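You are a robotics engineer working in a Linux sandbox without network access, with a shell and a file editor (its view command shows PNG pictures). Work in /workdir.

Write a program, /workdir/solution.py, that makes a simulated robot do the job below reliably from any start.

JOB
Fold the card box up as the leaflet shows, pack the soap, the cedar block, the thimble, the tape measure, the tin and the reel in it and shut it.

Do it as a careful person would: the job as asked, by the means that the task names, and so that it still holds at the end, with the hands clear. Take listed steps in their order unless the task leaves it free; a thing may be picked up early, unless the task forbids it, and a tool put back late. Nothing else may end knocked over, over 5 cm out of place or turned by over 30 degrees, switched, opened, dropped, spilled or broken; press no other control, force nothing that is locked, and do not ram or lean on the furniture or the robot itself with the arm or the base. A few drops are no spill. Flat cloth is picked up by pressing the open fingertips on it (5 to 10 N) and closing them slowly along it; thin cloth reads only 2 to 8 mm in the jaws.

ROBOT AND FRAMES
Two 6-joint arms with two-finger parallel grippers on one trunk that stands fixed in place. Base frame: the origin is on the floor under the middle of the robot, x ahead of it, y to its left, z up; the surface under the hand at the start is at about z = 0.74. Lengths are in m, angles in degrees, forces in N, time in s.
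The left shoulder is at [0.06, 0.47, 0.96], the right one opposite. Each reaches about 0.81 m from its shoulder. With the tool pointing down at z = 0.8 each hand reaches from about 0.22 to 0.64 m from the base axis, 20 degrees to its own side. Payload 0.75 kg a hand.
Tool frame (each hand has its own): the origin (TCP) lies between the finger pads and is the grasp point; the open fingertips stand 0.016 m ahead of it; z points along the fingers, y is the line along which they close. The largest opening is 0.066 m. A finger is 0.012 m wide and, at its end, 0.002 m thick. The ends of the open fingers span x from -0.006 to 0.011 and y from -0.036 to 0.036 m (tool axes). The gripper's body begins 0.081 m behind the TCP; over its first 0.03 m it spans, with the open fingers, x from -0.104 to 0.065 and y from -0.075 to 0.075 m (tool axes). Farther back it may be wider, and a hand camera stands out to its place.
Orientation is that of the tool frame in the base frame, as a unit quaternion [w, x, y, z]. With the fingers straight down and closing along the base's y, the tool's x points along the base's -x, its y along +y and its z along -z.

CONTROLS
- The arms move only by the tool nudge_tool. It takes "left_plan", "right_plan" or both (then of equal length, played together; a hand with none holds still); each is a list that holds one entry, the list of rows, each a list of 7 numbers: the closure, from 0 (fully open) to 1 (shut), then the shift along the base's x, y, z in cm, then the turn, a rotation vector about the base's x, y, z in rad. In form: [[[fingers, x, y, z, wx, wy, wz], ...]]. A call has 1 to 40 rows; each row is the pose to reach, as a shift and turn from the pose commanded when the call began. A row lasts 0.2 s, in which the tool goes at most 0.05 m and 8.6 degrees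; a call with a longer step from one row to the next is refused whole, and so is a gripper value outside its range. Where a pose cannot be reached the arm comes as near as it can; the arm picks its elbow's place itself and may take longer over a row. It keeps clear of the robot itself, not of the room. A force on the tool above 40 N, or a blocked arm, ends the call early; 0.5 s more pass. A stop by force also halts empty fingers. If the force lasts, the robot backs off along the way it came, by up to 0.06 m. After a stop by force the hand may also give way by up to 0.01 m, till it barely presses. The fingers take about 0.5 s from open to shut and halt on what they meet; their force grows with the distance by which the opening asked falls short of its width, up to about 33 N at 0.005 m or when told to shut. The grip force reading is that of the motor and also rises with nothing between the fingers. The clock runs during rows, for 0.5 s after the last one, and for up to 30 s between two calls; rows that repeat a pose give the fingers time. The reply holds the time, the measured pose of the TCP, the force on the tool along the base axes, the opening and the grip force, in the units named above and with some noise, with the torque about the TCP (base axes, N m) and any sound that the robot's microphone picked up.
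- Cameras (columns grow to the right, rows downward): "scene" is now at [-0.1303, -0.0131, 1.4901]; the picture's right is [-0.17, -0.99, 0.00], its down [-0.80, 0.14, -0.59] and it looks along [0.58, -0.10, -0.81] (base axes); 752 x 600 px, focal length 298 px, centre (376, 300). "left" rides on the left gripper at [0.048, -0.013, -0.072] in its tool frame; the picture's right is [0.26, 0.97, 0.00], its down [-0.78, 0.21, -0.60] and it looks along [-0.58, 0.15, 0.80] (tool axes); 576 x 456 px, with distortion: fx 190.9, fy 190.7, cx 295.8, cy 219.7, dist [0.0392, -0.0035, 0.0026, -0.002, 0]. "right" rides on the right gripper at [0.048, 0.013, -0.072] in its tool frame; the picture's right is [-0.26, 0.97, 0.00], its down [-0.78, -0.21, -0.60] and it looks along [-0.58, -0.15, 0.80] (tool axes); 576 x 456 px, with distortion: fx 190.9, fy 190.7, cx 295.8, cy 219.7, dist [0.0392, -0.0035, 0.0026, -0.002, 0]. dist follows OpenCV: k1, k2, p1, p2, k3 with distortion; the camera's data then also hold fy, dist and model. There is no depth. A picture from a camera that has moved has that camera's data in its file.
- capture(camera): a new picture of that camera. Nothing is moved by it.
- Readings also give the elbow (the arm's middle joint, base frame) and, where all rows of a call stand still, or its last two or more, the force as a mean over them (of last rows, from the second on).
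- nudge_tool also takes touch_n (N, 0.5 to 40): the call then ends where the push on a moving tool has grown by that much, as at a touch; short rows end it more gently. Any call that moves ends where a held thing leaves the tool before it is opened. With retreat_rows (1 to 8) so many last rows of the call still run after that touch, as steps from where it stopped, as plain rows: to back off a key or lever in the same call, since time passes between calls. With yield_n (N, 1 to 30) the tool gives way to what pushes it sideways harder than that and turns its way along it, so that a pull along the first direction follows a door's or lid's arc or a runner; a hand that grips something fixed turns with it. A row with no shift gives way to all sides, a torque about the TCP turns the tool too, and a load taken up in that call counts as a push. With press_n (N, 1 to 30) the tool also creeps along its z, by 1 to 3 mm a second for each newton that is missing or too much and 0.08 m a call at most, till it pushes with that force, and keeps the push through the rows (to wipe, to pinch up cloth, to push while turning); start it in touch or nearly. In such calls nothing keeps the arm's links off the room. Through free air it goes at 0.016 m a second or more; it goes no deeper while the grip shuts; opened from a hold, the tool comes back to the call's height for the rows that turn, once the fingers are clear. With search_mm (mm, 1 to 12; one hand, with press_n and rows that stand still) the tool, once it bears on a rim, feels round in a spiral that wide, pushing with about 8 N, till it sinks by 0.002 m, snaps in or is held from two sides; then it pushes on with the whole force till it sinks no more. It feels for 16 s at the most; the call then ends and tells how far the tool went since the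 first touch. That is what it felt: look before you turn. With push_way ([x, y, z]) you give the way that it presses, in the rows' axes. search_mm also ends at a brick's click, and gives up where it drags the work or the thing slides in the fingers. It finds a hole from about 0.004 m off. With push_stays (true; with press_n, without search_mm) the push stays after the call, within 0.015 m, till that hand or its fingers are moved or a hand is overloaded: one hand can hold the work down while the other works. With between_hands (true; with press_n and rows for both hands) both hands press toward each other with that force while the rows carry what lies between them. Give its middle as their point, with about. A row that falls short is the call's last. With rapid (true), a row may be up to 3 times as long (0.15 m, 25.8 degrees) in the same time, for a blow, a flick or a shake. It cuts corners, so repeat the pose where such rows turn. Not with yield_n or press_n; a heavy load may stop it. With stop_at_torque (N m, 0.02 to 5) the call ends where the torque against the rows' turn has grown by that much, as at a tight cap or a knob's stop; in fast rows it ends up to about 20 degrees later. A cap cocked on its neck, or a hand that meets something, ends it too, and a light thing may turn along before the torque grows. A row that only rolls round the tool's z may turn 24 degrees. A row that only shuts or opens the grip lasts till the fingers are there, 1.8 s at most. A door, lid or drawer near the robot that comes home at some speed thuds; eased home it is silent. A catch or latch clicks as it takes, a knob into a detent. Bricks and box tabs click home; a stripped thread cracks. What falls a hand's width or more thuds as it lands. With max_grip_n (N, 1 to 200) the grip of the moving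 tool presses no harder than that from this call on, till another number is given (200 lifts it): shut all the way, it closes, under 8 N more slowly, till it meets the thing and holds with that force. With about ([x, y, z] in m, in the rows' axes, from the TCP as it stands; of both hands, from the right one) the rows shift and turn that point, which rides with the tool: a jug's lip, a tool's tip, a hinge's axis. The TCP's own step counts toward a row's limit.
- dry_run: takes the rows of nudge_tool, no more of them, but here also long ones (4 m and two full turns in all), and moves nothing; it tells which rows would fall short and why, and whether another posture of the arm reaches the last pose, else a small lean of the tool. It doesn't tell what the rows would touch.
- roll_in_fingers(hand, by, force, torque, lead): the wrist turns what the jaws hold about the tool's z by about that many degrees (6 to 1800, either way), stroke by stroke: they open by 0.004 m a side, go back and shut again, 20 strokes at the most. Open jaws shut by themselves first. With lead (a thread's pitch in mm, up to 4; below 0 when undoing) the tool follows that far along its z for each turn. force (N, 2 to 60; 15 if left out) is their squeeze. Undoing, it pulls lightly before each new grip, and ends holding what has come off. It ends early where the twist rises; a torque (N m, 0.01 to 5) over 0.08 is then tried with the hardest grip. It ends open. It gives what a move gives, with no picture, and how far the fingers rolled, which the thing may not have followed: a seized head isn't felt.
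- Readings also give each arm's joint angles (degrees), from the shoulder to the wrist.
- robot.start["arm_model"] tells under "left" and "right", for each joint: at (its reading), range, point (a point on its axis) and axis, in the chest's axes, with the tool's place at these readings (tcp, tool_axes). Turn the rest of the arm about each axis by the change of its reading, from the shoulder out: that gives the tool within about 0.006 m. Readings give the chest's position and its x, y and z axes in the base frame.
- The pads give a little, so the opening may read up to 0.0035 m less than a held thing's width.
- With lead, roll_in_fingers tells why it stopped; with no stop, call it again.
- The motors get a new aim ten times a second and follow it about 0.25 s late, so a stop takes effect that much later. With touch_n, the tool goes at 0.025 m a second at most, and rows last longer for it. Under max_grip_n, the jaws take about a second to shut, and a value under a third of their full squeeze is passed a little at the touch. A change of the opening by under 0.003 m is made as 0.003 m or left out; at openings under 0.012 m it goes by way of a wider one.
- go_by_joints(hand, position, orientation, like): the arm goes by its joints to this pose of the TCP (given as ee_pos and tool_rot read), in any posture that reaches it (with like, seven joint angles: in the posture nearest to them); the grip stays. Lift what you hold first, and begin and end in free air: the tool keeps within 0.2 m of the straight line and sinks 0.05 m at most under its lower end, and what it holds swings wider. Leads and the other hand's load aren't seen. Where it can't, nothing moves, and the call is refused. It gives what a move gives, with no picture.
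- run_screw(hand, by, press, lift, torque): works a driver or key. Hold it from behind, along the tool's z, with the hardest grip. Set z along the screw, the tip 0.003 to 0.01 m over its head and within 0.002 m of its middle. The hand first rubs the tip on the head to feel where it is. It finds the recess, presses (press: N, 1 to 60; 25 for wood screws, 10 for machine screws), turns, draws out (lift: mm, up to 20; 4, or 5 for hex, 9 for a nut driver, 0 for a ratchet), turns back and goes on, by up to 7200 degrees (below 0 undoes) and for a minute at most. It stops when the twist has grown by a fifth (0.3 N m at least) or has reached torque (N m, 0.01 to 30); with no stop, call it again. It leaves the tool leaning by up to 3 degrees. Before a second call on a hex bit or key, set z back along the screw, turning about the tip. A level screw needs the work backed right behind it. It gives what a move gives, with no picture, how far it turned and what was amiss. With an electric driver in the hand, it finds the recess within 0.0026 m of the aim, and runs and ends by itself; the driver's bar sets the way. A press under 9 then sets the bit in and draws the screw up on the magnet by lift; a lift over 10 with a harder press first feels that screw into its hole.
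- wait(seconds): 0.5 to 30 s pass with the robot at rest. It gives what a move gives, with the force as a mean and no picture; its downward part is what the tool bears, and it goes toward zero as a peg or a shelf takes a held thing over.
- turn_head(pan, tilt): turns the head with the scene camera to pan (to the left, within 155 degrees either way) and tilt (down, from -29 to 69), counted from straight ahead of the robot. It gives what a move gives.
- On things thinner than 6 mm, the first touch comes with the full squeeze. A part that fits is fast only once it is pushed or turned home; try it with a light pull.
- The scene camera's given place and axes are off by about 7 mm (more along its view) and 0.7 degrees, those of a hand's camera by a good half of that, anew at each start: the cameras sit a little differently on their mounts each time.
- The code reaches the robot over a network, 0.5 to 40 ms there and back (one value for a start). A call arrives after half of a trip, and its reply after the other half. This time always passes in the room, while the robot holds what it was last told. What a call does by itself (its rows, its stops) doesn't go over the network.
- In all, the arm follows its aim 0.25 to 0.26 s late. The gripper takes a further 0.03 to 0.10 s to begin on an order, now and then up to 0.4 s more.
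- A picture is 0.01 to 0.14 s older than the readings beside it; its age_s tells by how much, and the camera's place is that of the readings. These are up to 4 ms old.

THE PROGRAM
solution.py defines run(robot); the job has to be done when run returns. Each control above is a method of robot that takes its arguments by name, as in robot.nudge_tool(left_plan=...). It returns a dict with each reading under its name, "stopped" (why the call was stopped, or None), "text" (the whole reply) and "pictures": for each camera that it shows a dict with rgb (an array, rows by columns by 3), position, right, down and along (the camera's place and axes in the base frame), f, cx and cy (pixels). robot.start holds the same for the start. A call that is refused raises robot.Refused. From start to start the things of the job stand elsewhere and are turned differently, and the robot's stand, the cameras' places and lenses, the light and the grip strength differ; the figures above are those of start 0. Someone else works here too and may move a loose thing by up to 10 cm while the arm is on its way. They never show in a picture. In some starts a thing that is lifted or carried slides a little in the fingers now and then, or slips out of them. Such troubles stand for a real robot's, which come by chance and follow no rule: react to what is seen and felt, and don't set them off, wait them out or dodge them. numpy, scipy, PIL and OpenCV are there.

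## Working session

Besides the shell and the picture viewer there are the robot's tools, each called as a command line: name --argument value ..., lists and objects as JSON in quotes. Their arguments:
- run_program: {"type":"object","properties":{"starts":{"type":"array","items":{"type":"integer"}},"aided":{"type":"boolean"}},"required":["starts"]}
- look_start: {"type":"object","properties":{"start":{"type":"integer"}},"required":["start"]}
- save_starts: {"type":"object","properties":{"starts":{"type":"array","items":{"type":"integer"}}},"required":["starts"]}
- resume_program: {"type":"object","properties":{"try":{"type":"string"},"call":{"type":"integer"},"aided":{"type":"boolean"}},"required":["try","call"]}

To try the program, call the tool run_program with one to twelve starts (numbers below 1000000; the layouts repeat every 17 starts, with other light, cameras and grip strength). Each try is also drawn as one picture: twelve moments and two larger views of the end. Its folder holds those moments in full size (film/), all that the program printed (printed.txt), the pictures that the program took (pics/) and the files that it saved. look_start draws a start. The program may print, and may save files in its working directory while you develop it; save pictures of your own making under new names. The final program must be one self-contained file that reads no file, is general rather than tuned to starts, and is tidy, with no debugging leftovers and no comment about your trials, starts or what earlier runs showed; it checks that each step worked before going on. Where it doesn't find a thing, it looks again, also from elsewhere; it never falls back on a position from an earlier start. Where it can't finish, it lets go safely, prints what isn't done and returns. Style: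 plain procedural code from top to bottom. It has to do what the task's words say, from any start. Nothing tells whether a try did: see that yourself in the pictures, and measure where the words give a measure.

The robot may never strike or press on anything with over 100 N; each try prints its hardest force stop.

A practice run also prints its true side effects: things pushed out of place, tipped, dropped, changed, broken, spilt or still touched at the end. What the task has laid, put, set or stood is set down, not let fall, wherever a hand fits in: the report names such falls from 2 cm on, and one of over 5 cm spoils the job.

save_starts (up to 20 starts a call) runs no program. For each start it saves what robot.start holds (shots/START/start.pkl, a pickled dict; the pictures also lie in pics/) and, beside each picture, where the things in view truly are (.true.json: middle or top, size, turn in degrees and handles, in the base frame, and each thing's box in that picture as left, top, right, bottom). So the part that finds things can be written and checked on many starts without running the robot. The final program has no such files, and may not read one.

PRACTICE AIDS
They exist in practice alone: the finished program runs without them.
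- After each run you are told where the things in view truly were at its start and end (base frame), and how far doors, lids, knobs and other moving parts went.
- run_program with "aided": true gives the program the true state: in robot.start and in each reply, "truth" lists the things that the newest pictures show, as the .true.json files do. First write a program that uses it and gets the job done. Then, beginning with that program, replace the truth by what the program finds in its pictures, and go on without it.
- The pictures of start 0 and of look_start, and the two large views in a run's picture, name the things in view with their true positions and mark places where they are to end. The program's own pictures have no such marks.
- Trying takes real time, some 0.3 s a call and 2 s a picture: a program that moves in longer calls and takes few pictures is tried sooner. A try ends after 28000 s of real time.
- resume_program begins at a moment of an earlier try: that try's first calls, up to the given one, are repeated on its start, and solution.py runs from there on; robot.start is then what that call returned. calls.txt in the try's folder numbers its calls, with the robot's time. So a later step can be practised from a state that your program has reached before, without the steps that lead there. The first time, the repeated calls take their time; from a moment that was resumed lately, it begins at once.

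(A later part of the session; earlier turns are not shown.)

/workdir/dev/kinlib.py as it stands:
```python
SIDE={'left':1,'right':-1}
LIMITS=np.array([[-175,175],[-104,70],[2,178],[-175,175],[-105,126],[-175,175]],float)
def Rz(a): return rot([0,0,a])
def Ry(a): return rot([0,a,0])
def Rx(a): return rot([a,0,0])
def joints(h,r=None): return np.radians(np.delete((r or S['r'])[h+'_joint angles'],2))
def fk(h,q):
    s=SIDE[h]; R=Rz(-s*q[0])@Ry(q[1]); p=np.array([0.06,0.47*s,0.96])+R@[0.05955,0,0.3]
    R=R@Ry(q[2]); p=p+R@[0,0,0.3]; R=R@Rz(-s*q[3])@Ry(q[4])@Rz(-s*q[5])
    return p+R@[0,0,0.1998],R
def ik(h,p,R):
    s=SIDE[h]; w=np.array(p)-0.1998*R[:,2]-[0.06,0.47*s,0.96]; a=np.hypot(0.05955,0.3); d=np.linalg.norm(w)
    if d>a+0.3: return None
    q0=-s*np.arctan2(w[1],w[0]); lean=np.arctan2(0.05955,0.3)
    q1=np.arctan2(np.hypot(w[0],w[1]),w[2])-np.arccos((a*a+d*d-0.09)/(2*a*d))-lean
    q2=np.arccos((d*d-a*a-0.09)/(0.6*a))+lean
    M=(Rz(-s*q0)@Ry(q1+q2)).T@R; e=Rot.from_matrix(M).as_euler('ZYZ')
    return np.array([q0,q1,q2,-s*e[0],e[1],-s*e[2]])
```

```bash
cd /workdir
grep -H "^pinch " runs/*/log.txt | cut -c6-9,24-170 | tail -32; grep -h "pinched" runs/03[0-2]*/log.txt | cut -c1-60; cat dev/cal1.py dev/fing2.py dev/cal2.py
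```

```text
031_:pinch 11 18.3 0.0622 [0.0611, 0.0603, 10.5, 0.0599, 18.5, 0.0411, 5.0, 0.0178, 5.0]
032_:pinch 0 14 22.2 0.0591 [0.0573, 0.057, 10.3, 0.0562, 17.1, 0.0318, 4.8, 0.0, 2.2]
032_:pinch 0 14 22.2 0.0643 [0.0636, 0.0629, 11.4, 0.0229, 1.3, 0.0, 1.3, 0.0, 1.3]
032_:pinch 0 11 18.3 0.0635 [0.0644, 0.0636, 12.9, 0.0629, 21.4, 0.0514, 14.7, 0.0, 8.4]
035_:pinch 0 8 14.4 0.0645 [0.0607, 0.0592, 7.3, 0.0585, 12.7, 0.0573, 20.5, 0.054, 28.9]
036_:pinch 0 8 14.4 0.0644 [0.0618, 0.0614, 7.3, 0.0603, 12.7, 0.0451, 2.6, 0.0107, 2.6]
036_:pinch 0 6 11.8 0.0648 [0.0614, 0.0607, 9.9, 0.0599, 15.7, 0.0585, 21.9, 0.0566, 31.5]
038_:pinch 0 6 11.8 0.065 [0.0625, 0.0618, 7.3, 0.0611, 13.0, 0.0599, 21.2, 0.0429, 3.7]
038_:pinch 0 7 13.1 0.063 [0.0596, 0.0588, 11.2, 0.0581, 16.7, 0.0566, 22.8, 0.054, 31.6]
039_:pinch 0 6 11.8 0.0654 [0.0629, 0.0622, 7.2, 0.0477, 0.1, 0.0314, 0.1, 0.0122, 0.0]
039_:pinch 0 7 13.1 0.065 [0.0625, 0.0618, 7.2, 0.0429, 0.0, 0.0215, 0.0, 0.0, 0.0]
039_:pinch 0 5 10.5 0.0645 [0.0607, 0.0599, 7.2, 0.0396, 0.1, 0.0229, 0.1, 0.0, 0.1]
040_:pinch 0 7 13.1 0.064 [0.0481, 0.047, 3.9, 0.047, 8.6, 0.0466, 9.2, 0.0462, 9.2]
47 pinched | nS 4 | 0.4463 0.0507 -177.3 0.741 0
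50 pinched | nS 4 | 0.4457 0.0517 -176.8 0.741 0
85 pinched | nS 80 | 0.3902 0.0543 -179.0 0.741 0
104 pinched | nS 80; fS 8 | 0.3869 0.0547 -177.9 0.741 0
import pickle, numpy as np, cv2, sys
from scipy.spatial.transform import Rotation as Rot
from scipy.optimize import least_squares
from scipy.ndimage import map_coordinates, gaussian_filter1d
np.set_printoptions(precision=2,suppress=True,linewidth=170)
HALF=[(0,-.1835),(.035,-.1835),(.036,-.186),(.069,-.186),(.070,-.1835),(.090,-.1835),(.0935,-.1365),(.0965,-.1295),(.0965,-.0815),(.0995,-.0785),(.0995,-.1365),(.130,-.1365),(.1415,-.120),(.143,-.0785),(.145,-.0785),(.145,.0785),(.143,.0785),(.142,.116),(.131,.1325),(.0995,.1325),(.0995,.0785),(.0965,.0815),(.0965,.1297),(.0917,.133),(.110,.146),(.124,.163),(.1317,.178),(.1317,.258),(.0917,.275),(.0917,.2828),(.086,.2828),(.075,.322),(0,.322)]
def outline(half=HALF,ds=0.003):
    poly=np.array(half+[(-x,y) for x,y in half[-2:0:-1]])
    polys=[poly]+[np.array([(s*.0525-.0185,-.0770),(s*.0525-.0185,-.0720),(s*.0525+.0185,-.0720),(s*.0525+.0185,-.0770)]) for s in(1,-1)]
    P=[];N=[]
    for poly in polys:
      for a,b in zip(poly,np.roll(poly,-1,0)):
        L=np.linalg.norm(b-a); n=int(L/ds)
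        if L<0.006: continue
        for t in (np.arange(n)+.5)/n: P.append(a+t*(b-a)); N.append([(b-a)[1]/L,-(b-a)[0]/L])
    return np.array(P),np.array(N),polys
def project(p,P,pos,R):
    c=(P-pos)@R; z=np.maximum(c[...,2],1e-3); x=c[...,0]/z; y=c[...,1]/z
    if 'dist' in p:
        k1,k2,p1,p2,k3=p['dist']; r2=np.minimum(x*x+y*y,5); f=1+k1*r2+k2*r2*r2
        x,y=x*f+2*p1*x*y+p2*(r2+2*x*x),y*f+p1*(r2+2*y*y)+2*p2*x*y
    return np.stack([p['cx']+p['f']*x-.5,p['cy']+p.get('fy',p['f'])*y-.5],-1),c[...,2]
def fit(p,c,yaw,x0=np.zeros(6),half=HALF,ranges=(30,20,12,8,5,3,3)):
    P2,N2,_=outline(half); B=Rot.from_euler('z',yaw).as_matrix()
    P=np.c_[P2,0*P2[:,0]]@B.T+[c[0],c[1],0.743]; N=np.c_[N2,0*P2[:,0]]@B.T
    R0=np.c_[p['right'],p['down'],p['along']]; R0=Rot.from_matrix(R0).as_matrix(); p0=p['position']
    im=cv2.GaussianBlur(p['rgb'].astype(np.float32),(0,0),0.8)
    feat=np.log(im[...,0]+10)*2-np.log(im[...,1]+10)*1.5
    dark=cv2.erode(cv2.morphologyEx((im.sum(-1)>110).astype(np.uint8),cv2.MORPH_CLOSE,np.ones((7,7))),np.ones((7,7))).astype(np.float32)
    x=x0.copy()
    cam=lambda x:(p0+x[:3],Rot.from_rotvec(x[3:]).as_matrix()@R0)
    for rg in ranges:
        uv,z=project(p,P,*cam(x)); uv2,_=project(p,P+N*0.001,*cam(x)); uv3,_=project(p,P+np.cross([0,0,1],N)*0.001,*cam(x))
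        t=uv3-uv; t/=np.linalg.norm(t,axis=1)[:,None]+1e-9; n=np.c_[t[:,1],-t[:,0]]; n*=np.sign(((uv2-uv)*n).sum(1))[:,None]
        s=np.arange(-rg,rg+.1,.25); q=uv[:,None]+s[None,:,None]*n[:,None]
        v=map_coordinates(feat,[q[...,1],q[...,0]],order=1,mode='nearest'); ok=map_coordinates(dark,[q[...,1],q[...,0]],order=0)
        g=-gaussian_filter1d(v,3,axis=1,order=1)*4*ok; j=(g*(1-.4*np.abs(s)/rg)).argmax(1); gm=g[np.arange(len(j)),j]
        m=(gm>0.03)&(z>0.02)&(ok[:,len(s)//2]>0)&(j>0)&(j<len(s)-1); tg=uv+s[j][:,None]*n
        w=np.clip(0.15/z[m],0,1)**0*1.0
        f=lambda x:np.r_[((project(p,P[m],*cam(x))[0]-tg[m])*n[m]).sum(1),x[:3]/0.01,x[3:]/0.06]
        r=least_squares(f,x,loss='cauchy',f_scale=max(rg/5,.7),x_scale=[.01]*3+[.05]*3); x=r.x
    return x,np.median(np.abs(r.fun)),m.sum(),cam(x)
if __name__=='__main__':
    L=pickle.load(open(sys.argv[1]+'/log.pkl','rb')); b=[t for t in L[0]['truth'] if t['name']=='card box'][0]
    out=[];res=[];x=np.zeros(6)
    for e in L:
        p=e['pic']; h=e['cam']
        best=None
        for x0 in [np.zeros(6),x]:
            r=fit(p,b['centre'],np.radians(b['yaw']),x0)
            if best is None or r[1]/r[2]<best[1]/best[2]: best=r
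        x,med,n,(pos,R)=best
        if h!='scene':
            q=e['r'][h+'_tool_rot']; T=Rot.from_quat(q[1:]+q[:1]).as_matrix(); tcp=np.array(e['r'][h+'_ee_pos'])
            dt=pos+Rot.from_rotvec(x[3:]).apply(tcp-p['position'])-tcp
            print(h,np.round(e['r'][h+'_joint angles']),'dTCP',dt*1000,'rot',np.degrees(x[3:]),'tool',np.degrees(T.T@x[3:]),'%.2f %d'%(med,n))
        else: print(h,x[:3]*1000,np.degrees(x[3:]),med,n)
        res.append((pos,R,med,n))
        r_=0.0004;X,Y=np.meshgrid(np.arange(-0.16,0.16,r_),np.arange(-0.2,0.34,r_),indexing='ij'); y=np.radians(b['yaw'])
        P=np.stack([b['centre'][0]+X*np.cos(y)-Y*np.sin(y),b['centre'][1]+X*np.sin(y)+Y*np.cos(y),0*X+0.743],-1)
        uv,z=project(p,P,pos,R); uv=uv.astype(np.float32); im=cv2.remap(p['rgb'],uv[...,0],uv[...,1],cv2.INTER_CUBIC).astype(np.float32)
        w=cv2.erode(cv2.morphologyEx(((im.sum(-1)>110)&(z>.02)).astype(np.uint8),cv2.MORPH_CLOSE,np.ones((15,15))),np.ones((15,15)))*(pos[2]-.743)**2/np.linalg.norm(P-pos,axis=-1)**6*(med<0.6)
        out.append((im,w))
    m=sum(i*w[...,None] for i,w in out)/(sum(w for i,w in out)[...,None]+1e-9)
    m=np.clip(255*(np.clip(m,0,255)/200)**.8,0,255).astype(np.uint8).copy()
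    for poly in outline()[2]:
        for a in poly: cv2.circle(m,(int((a[1]+.2)/r_),int((a[0]+.16)/r_)),2,(255,0,0),-1)
    cv2.imwrite('dev/v.png',m[...,::-1]); pickle.dump(res,open(sys.argv[1]+'/fit.pkl','wb'))
import sys; sys.path.insert(0,'dev')
from cal1 import *
np.set_printoptions(precision=4)
def segs(m,w):
    # m: xa, xb, slope of -x edge (dx,dy per -z), slope of the outer +x edge (dx,dy), tip thickness, half gap
    out=[]
    for s in(1,-1):
        y=s*(w/2+m[7]); a=np.array([m[0],y,.016]); b=np.array([m[1],y,.016]); c=b+[0,s*m[6],0]
        da=np.array([m[2],s*m[3],-1]); dc=np.array([m[4],s*m[5],-1]); inside=np.array([.003,y+s*.004,0.0])
        out+=[(a+.15*(b-a),a+.85*(b-a),inside,8),(a+da*.002,a+da*.05,inside,20),(c+dc*.002,c+dc*.03,inside,14)]
    P=np.vstack([np.linspace(a,b,n) for a,b,i,n in out]); D=np.vstack([np.tile((b-a)/np.linalg.norm(b-a),(n,1)) for a,b,i,n in out]); I=np.vstack([np.tile(i,(n,1)) for a,b,i,n in out])
    return P,D,I
def nominal(r,p,h):
    q=r[h+'_tool_rot']; T=Rot.from_quat(q[1:]+q[:1]).as_matrix()
    return T.T@(p['position']-r[h+'_ee_pos']),T.T@Rot.from_matrix(np.c_[p['right'],p['down'],p['along']]).as_matrix()
def find(p,m,w,cam,rg):
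    P,D,I=segs(m,w); uv,_=project(p,P,*cam); t=project(p,P+D*.001,*cam)[0]-uv; t/=np.linalg.norm(t,axis=1)[:,None]; n=np.c_[t[:,1],-t[:,0]]
    n*=np.sign(((uv-project(p,I,*cam)[0])*n).sum(1))[:,None]
    f=cv2.GaussianBlur(p['rgb'].astype(np.float32).mean(-1),(0,0),.8)
    s=np.arange(-rg,rg+.01,.1); q=uv[:,None]+s[None,:,None]*n[:,None]
    g=gaussian_filter1d(map_coordinates(f,[q[...,1],q[...,0]],order=1),8,axis=1,order=1)*10; j=g.argmax(1)
    return uv+s[j][:,None]*n,n,(g.max(1)>5)&(j>0)&(j<len(s)-1)
D=[]
for i in range(17):
    s=pickle.load(open(f'shots/{i}/start.pkl','rb'))
    for h in('left','right'): D.append((s['pictures'][h],s[h+'_grip_width'],*nominal(s,s['pictures'][h],h),h))
L=pickle.load(open('runs/005_start7/log.pkl','rb'))
for h in('left','right'):
    print(h,np.mean([d[2] for d in D if d[4]==h],0),np.std([d[2] for d in D if d[4]==h],0),np.degrees(Rot.from_matrix([d[3] for d in D if d[4]==h]).mean().as_rotvec()),Rot.from_matrix([d[3] for d in D if d[4]==h]).mean().as_rotvec())
print([(d[0]['f'],d[0]['cx'],d[0]['cy']) for d in D[:8]])
m=np.array([-.003,.008,-.2,.06,.3,.42,.001,0]); X=np.zeros((len(D),6))
cam=lambda d,x:(d[2]+x[:3],Rot.from_rotvec(x[3:]).as_matrix()@d[3])
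for rg in(30,20,12,8,5,4,3,3,2):
    O=[]
    for k,d in enumerate(D):
        tg,n,ok=find(d[0],m,d[1],cam(d,X[k]),rg); O.append((tg,n,ok))
        X[k]=least_squares(lambda x:np.r_[(((project(d[0],segs(m,d[1])[0],*cam(d,x))[0]-tg)*n).sum(1))[ok],x[:3]/.004*.7,x[3:]/.005*.7],X[k],loss='soft_l1',f_scale=max(.4,rg/6),x_scale=.005).x
    if rg<=12:
        def f(v):
            m=v[:8]; X=v[8:].reshape(-1,6)
            return np.concatenate([(((project(d[0],segs(m,d[1])[0],*cam(d,x))[0]-tg)*n).sum(1))[ok] for d,x,(tg,n,ok) in zip(D,X,O)]+[(X/[.004,.004,.004,.005,.005,.005]).ravel()*.7,[m[7]/.0001]])
        r=least_squares(f,np.r_[m,X.ravel()],loss='soft_l1',f_scale=.5,x_scale='jac',max_nfev=6); m=r.x[:8]; X=r.x[8:].reshape(-1,6)
        print(rg,m,np.sqrt(np.mean(r.fun**2)),np.median(abs(r.fun)))
print(X[::2].mean(0),X[1::2].mean(0),X.std(0)); print(X[14],X[15]); print([o[2].sum() for o in O])
import sys; sys.path.insert(0,'dev')
exec(open('dev/lib0.py').read()); exec(open('dev/kinlib.py').read())
from scipy.optimize import least_squares
np.set_printoptions(precision=2)
L=pickle.load(open('runs/004_start7/log.pkl','rb')); F=pickle.load(open('runs/004_start7/fit.pkl','rb'))
M={'left':np.array([-0.0085,0.0018,0.0029,-0.0072,-0.0035,0.0032]),'right':np.array([0.0052,-0.0033,-0.0024,0.0018,0.0003,-0.0053])}
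for h in SIDE:
    D=[]
    for e,f in zip(L,F):
        if e['cam']!=h or f[2]>.5: continue
        p=e['pic']; t=np.array(e['r'][h+'_ee_pos']); T=mat(e['r'][h+'_tool_rot'])
        c=T.T@(p['position']-t)+M[h][:3]; C=rot(M[h][3:])@T.T@Rot.from_matrix(np.c_[p['right'],p['down'],p['along']]).as_matrix()
        Rt=f[1]@C.T; pt=f[0]-Rt@c; q=joints(h,e['r']); D.append((q,pt-t,rvec(Rt@T.T),T))
        print(h,np.round(np.degrees(q)),(pt-t)*1000,np.degrees(rvec(Rt@T.T)),'tool',np.degrees(T.T@rvec(Rt@T.T)))
    def res(x):
        o=[]
        for q,dp,dr,T in D:
            p0,R0=fk(h,q); p,R=fk(h,q+x[:6]); 
            o.append(np.r_[(p-p0+x[6:9]+R0@x[9:12]-dp)*1000,np.degrees(rvec(R@R0.T)+R0@x[12:15]-dr)*2])
        return np.r_[np.ravel(o),x[:6]/.05,x[6:9]/.001,x[9:12]/.001,x[12:]/.005]
    r=least_squares(res,np.zeros(15)); print(np.degrees(r.x[:6]),r.x[6:12]*1000,np.degrees(r.x[12:])); print(r.fun[:-15].reshape(-1,6).T)
```

```bash
cd /workdir
cat > /tmp/a.py <<'E'
import pickle,json,glob,numpy as np,cv2
for i in range(17):
    s=pickle.load(open(f'shots/{i}/start.pkl','rb')); T={}
    for f in glob.glob(f'shots/{i}/pics/*.true.json'):
        d=json.load(open(f)); 
        for t in (d if isinstance(d,list) else d['things']): T[t['name']]=t
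    p=s['pictures']['scene']; R=np.c_[p['right'],p['down'],p['along']]
    X,Y=np.meshgrid(np.arange(.1,1.1,.004),np.arange(-.9,.9,.004),indexing='ij'); c=(np.stack([X,Y,0*X+.74],-1)-p['position'])@R
    im=cv2.remap(p['rgb'],(p['cx']+p['f']*c[...,0]/c[...,2]).astype('f'),(p['cy']+p['f']*c[...,1]/c[...,2]).astype('f'),1).astype(float)
    g=im[...,1]>im[...,0]*1.06+2
    ex=X[:,0][g[:,150:300].mean(1)>.3]; ey=Y[0][g[60:140].mean(0)>.2]
    b=T['card box']; L=T.get('leaflet',{})
    print(i,'tab x %.2f-%.2f y %.2f %.2f'%(ex[0],ex[-1],ey[0],ey[-1]),'box',b['centre'],int(b['yaw']),'leaf',L.get('centre'),L.get('yaw'),'|',' '.join('%s %.2f,%.2f'%(n[:3],*T[n]['centre'][:2]) for n in('soap','tin','reel','cedar block','thimble','tape measure') if n in T))
print(L,s['chest position'])
E
python3 /tmp/a.py
```

```text
Traceback (most recent call last):
  File "/tmp/a.py", line 13, in <module>
    print(i,'tab x %.2f-%.2f y %.2f %.2f'%(ex[0],ex[-1],ey[0],ey[-1]),'box',b['centre'],int(b['yaw']),'leaf',L.get('centre'),L.get('yaw'),'|',' '.join('%s %.2f,%.2f'%(n[:3],*T[n]['centre'][:2]) for n in('soap','tin','reel','cedar block','thimble','tape measure') if n in T))
                                           ~~^^^
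IndexError: index 0 is out of bounds for axis 0 with size 0
```

```bash
cd /workdir && ls dev && wc -l dev/*.py && cat dev/ctl.py
```

```text
cal1.py
cal2.py
ctl.py
e1.py
e2.py
e3.py
e4.py
e5.py
e6.py
e7.py
e8.py
e9.py
fing.py
fing2.py
fold.py
kin.py
kinlib.py
l.sh
l2.sh
leaf.png
lib0.py
lid.py
log.txt
lookt.py
m1.py
m2.py
mean.npy
mk.sh
mock.py
model.py
pn.py
pv.py
rect.py
rs.py
sag.py
sheet.py
sheet0.png
sheet1.png
st.py
top.py
v.png
   68 dev/cal1.py
   21 dev/cal2.py
  153 dev/ctl.py
   16 dev/e1.py
   18 dev/e2.py
   20 dev/e3.py
   25 dev/e4.py
   23 dev/e5.py
   15 dev/e6.py
   25 dev/e7.py
   32 dev/e8.py
   46 dev/e9.py
   21 dev/fing.py
   44 dev/fing2.py
  152 dev/fold.py
   13 dev/kin.py
   18 dev/kinlib.py
   66 dev/lib0.py
   92 dev/lid.py
   28 dev/lookt.py
   13 dev/m1.py
   27 dev/m2.py
   45 dev/mock.py
   14 dev/model.py
   19 dev/pn.py
   13 dev/pv.py
   36 dev/rect.py
    3 dev/rs.py
   23 dev/sag.py
   17 dev/sheet.py
    1 dev/st.py
   13 dev/top.py
 1120 total
import numpy as np, pickle, cv2
from scipy.spatial.transform import Rotation as Rot
np.set_printoptions(precision=4,suppress=True,linewidth=170)
S={}
LOG=[]
SIDE={'left':1,'right':-1}
LIMITS=np.radians([[-175,175],[-104,70],[2,178],[-175,175],[-105,126],[-175,175]])
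FRICTION=np.radians([.30,.62,.47,.19,.14,.26])
STIFF=np.array([80,290,245,28,70,15.])
TIP=np.array([0.003,0,0.016])
TABLE=0.74
def unit(v): v=np.asarray(v,float); return v/np.linalg.norm(v)
def rot(v): return cv2.Rodrigues(np.asarray(v,float))[0]
def rvec(R): return Rot.from_matrix(R).as_rotvec()
def Rz(a): c,s=np.cos(a),np.sin(a); return np.array([[c,-s,0],[s,c,0],[0,0,1]])
def Ry(a): c,s=np.cos(a),np.sin(a); return np.array([[c,0,s],[0,1,0],[-s,0,c]])
def Rx(a): c,s=np.cos(a),np.sin(a); return np.array([[1,0,0],[0,c,-s],[0,s,c]])
def quat(R):
    x,y,z,w=Rot.from_matrix(R).as_quat(); return [w,x,y,z]
def mat(q): return Rot.from_quat([q[1],q[2],q[3],q[0]]).as_matrix()
def frame(z,x):
    z=unit(z); x=np.asarray(x,float); x=unit(x-z*(x@z)); return np.c_[x,np.cross(z,x),z]
def chain(h,q):
    s=SIDE[h]; R0=Rz(-s*q[0]); R1=R0@Ry(q[1]); R2=R1@Ry(q[2]); R3=R2@Rz(-s*q[3]); R=R3@Ry(q[4])@Rz(-s*q[5])
    sh=np.array([0.06,0.47*s,0.96]); el=sh+R1@[0.05955,0,0.3]; wr=el+0.3*R2[:,2]
    return wr+0.1998*R[:,2],R,np.array([sh,sh,el,wr,wr,wr]),np.array([[0,0,-s],R0[:,1],R0[:,1],-s*R2[:,2],R3[:,1],-s*R[:,2]])
def fk(h,q): return chain(h,q)[:2]
def wrap(a): return (a+np.pi)%(2*np.pi)-np.pi
def ik(h,p,R,near=np.zeros(6)):
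    s=SIDE[h]; w=np.array(p)-0.1998*R[:,2]-[0.06,0.47*s,0.96]; a=np.hypot(0.05955,0.3); d=np.linalg.norm(w)
    if d>a+0.3: return None
    q0=-s*np.arctan2(w[1],w[0]); lean=np.arctan2(0.05955,0.3)
    q1=np.arctan2(np.hypot(w[0],w[1]),w[2])-np.arccos((a*a+d*d-0.09)/(2*a*d))-lean
    q2=np.arccos((d*d-a*a-0.09)/(0.6*a))+lean
    M=(Rz(-s*q0)@Ry(q1+q2)).T@R
    q=np.array([q0,q1,q2,-s*np.arctan2(M[1,2],M[0,2]),np.arccos(np.clip(M[2,2],-1,1)),-s*np.arctan2(M[2,1],-M[2,0])])
    if abs(wrap(q[3]-near[3]))>np.pi/2: q[3:]=wrap(q[3]+np.pi),-q[4],wrap(q[5]+np.pi)
    return q
def sag(h,q):
    p,R,pts,ax=chain(h,q); t=ax@np.cross(R[:,2],[0,0,-1.]); ua,fa=np.sin(q[1]+.196),np.sin(q[1]+q[2])
    return np.radians([0,.88*ua+.62*fa+.17*t[1],.6*fa+.1*t[2],.48*t[3],.28*t[4],0])
def log(*a):
    S['f'].write(' '.join(str(x) for x in a)+'\n'); S['f'].flush()
def call(name,**k):
    r=getattr(S['robot'],name)(**k); S['n']+=1
    if 'clock' in r and 'left_ee_pos' in r: S['r']=r
    for t in r.get('truth',[]): S['T'][t['name']]=t
    if r.get('stopped'): log('STOP',S['n'],r['stopped'])
    for l in r['text'].split('\n'):
        if l.split(':')[0].split('_')[0] not in('clock','left','right','chest position','chest axes','head pan, tilt','taken','truth','stops so far','stops') and 'allow a turn' not in l and 'stops so far' not in l: log('   !',S['n'],l[:250])
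    return r
def read(h,r=None): r=r or S['r']; return np.array(r[h+'_ee_pos']),mat(r[h+'_tool_rot'])
def joints(h,r=None):
    a=np.radians(np.delete((r or S['r'])[h+'_joint angles'],2)); q=ik(h,*read(h,r),a)
    return a if q is None or np.abs(q-a).max()>.01 else q
def force(h): return np.array(S['r'][h+'_force'])
def here(h):
    p,R=fk(h,joints(h)+S['dq'][h]); return p+R@TIP,R
def wanted(h,p,R,near):
    q=ik(h,p-R@TIP,R,near)
    if q is None: raise ValueError(f'out of reach {h} {p} {R[:,2]}')
    return q-S['dq'][h]
def command(h,q,f):
    p,R,pts,ax=chain(h,q)
    c=q-sag(h,q)+FRICTION*S['way'][h]+S['bias'][h]+np.cross(ax,p+R@TIP-pts)@f/STIFF
    if np.any(c<LIMITS[:,0]+.02) or np.any(c>LIMITS[:,1]-.02): raise ValueError(f'joint limit {h} {np.degrees(c)}')
    return c
def begin(robot):
    S.update(robot=robot,r=robot.start,f=open('log.txt','w'),n=0,T={t['name']:t for t in robot.start.get('truth',[])})
    for k in('cmd','aim','way','bias','dq','q'): S[k]={h:np.zeros(6) for h in SIDE}
def jump(h,p,R,g=None,near=np.zeros(6)):
    q=wanted(h,p,R,near); S['way'][h]=np.zeros(6); S['bias'][h]=np.zeros(6); c=command(h,q,np.zeros(3)); pc,Rc=fk(h,c)
    call('go_by_joints',hand=h,position=list(map(float,pc)),orientation=quat(Rc),like=list(map(float,np.degrees(np.insert(c,2,0)))))
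    S['cmd'][h]=c; S['q'][h]=q; S['aim'][h]=(np.array(p,float),R,round(1-S['r'][h+'_grip_width']/.066,2) if g is None else g,np.zeros(3))
def send(rows,**k):
    """rows: hand -> list of (joint command, grip)"""
    N=len(next(iter(rows.values())))
    for a in range(0,N,40):
        kw={}
        for h in rows:
            p0,R0=fk(h,S['cmd'][h]); plan=[]
            for c,g in rows[h][a:a+40]:
                p,R=fk(h,c); plan.append([float(g),*map(float,100*(p-p0)),*map(float,rvec(R@R0.T))])
            kw[h+'_plan']=[plan]; S['cmd'][h]=c
        r=call('nudge_tool',**kw,**k)
        if r['stopped']:
            for h in rows:
                if h in r['stopped'] or 'hand' not in r['stopped']:
                    S['cmd'][h]=joints(h); S['q'][h]=joints(h); S['way'][h]=np.zeros(6); S['aim'][h]=here(h)+(S['aim'][h][2],np.zeros(3))
            break
    return r
def move(paths,step=0.02,turn=6,hold=0,**k):
    """paths: hand -> list of (tip, R, grip, force); None keeps a value"""
    rows={h:[] for h in paths}
    for i in range(max(len(v) for v in paths.values())):
        cur=dict(S['aim']); nxt={}
        for h in paths:
            w=tuple(paths[h][min(i,len(paths[h])-1)])+(None,)*3
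            nxt[h]=tuple(cur[h][j] if w[j] is None else np.array(w[j],float) for j in range(4))
        n=max(1,*[int(np.ceil(max(np.linalg.norm(nxt[h][0]-cur[h][0])/step,np.degrees(np.linalg.norm(rvec(nxt[h][1]@cur[h][1].T)))/turn,np.linalg.norm(nxt[h][3]-cur[h][3])/4)-1e-6)) for h in paths])
        for h in paths:
            w=rvec(nxt[h][1]@cur[h][1].T)
            for t in np.arange(1,n+1)/n:
                q=wanted(h,cur[h][0]+t*(nxt[h][0]-cur[h][0]),rot(t*w)@cur[h][1],S['q'][h])
                S['way'][h]=np.clip(S['way'][h]+(q-S['q'][h])/0.002,-1,1); S['q'][h]=q
                rows[h].append((command(h,q,cur[h][3]+t*(nxt[h][3]-cur[h][3])),cur[h][2]+t*(nxt[h][2]-cur[h][2])))
            S['aim'][h]=nxt[h]
    for h in paths: rows[h]+=[rows[h][-1]]*hold
    return send(rows,**k)
def go(h,p=None,R=None,g=None,f=None,**k): return move({h:[(p,R,g,f)]},**k)
def rel(h,d,**k): return go(h,S['aim'][h][0]+d,**k)
def settle(*hs,tol=0.0015,tries=4):
    for _ in range(tries):
        rows={}
        for h in hs:
            if np.linalg.norm(here(h)[0]-S['aim'][h][0])<tol: continue
            e=S['q'][h]-joints(h); act=np.abs(e)>np.radians([.08,.08,.1,.3,.25,.6])
            flip=act&(e*S['way'][h]<0.5*np.abs(e))
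            S['way'][h]=np.where(flip,np.sign(e),S['way'][h]); S['bias'][h]=np.clip(S['bias'][h]+np.where(act&~flip,e,0),-FRICTION,FRICTION)
            rows[h]=[(command(h,S['q'][h],S['aim'][h][3]),S['aim'][h][2])]
        if not rows: break
        send(rows)
    for h in hs: S['bias'][h]=S['bias'][h]*0.5
def snap(cam,tag=''):
    r=call('capture',camera=cam); p=r['pictures'][cam]
    LOG.append(dict(cam=cam,tag=tag,n=S['n'],pic=p,r={k:v for k,v in S['r'].items() if k not in('pictures','text','truth')},truth=r.get('truth')))
    return p
def status(h,tag=''):
    p,R=here(h); c,C=S['aim'][h][:2]; B=S.get('box',(np.zeros(3),np.eye(3)))
    log(S['n'],tag,h[0],'tip',np.round(1000*B[1].T@(p-B[0]),1),'err',np.round(1000*B[1].T@(p-c),1),'F',np.round(B[1].T@force(h),1),'w',S['r'][h+'_grip_width'])
def angles(tag='',cams=('scene',)):
    A={}
    for c in cams:
        snap(c,tag); A.update({t['name']:t for t in LOG[-1]['truth']})
    b=A.get('card box',{})
    log(S['n'],tag,'|','; '.join('%s %.0f'%(''.join(w[0] if w in('left','right') else w for w in n[9:].split()),t['now']) for n,t in sorted(A.items()) if 'now' in t and 'card' in n and abs(t['now'])>.5),'|',b.get('centre'),b.get('yaw'),b.get('tilt'))
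def truebox():
    b=S['T']['card box']; S['box']=(np.array([*b['centre'][:2],TABLE]),Rz(np.radians(b['yaw'])))
def W(*p): return S['box'][0]+S['box'][1]@np.array(p,float)
def V(*v): return S['box'][1]@np.array(v,float)
def end():
    pickle.dump(LOG,open('log.pkl','wb'))
DQ7={'left':np.radians([0.49,0.27,-0.09,-0.63,-0.77,0.17]),'right':np.radians([-0.91,-0.32,0.41,2.54,-0.38,1.16])}
MARKS={}
def mark(name):
    MARKS[name]=pickle.dumps({k:v for k,v in S.items() if k not in('robot','f','r')}); pickle.dump(MARKS,open('marks.pkl','wb')); log('MARK',name,S['n'])
def restore():
    import base64
    S.update(pickle.loads(base64.b64decode(STATE)))
def sync(h,g,f=np.zeros(3)):
    p,R=here(h); q=joints(h); S['way'][h]=np.zeros(6); c=command(h,q,f); pc,Rc=fk(h,c)
    call('go_by_joints',hand=h,position=list(map(float,pc)),orientation=quat(Rc),like=list(map(float,np.degrees(np.insert(c,2,0)))))
    S['cmd'][h]=c; S['q'][h]=q; S['aim'][h]=(p,R,g,f)
```

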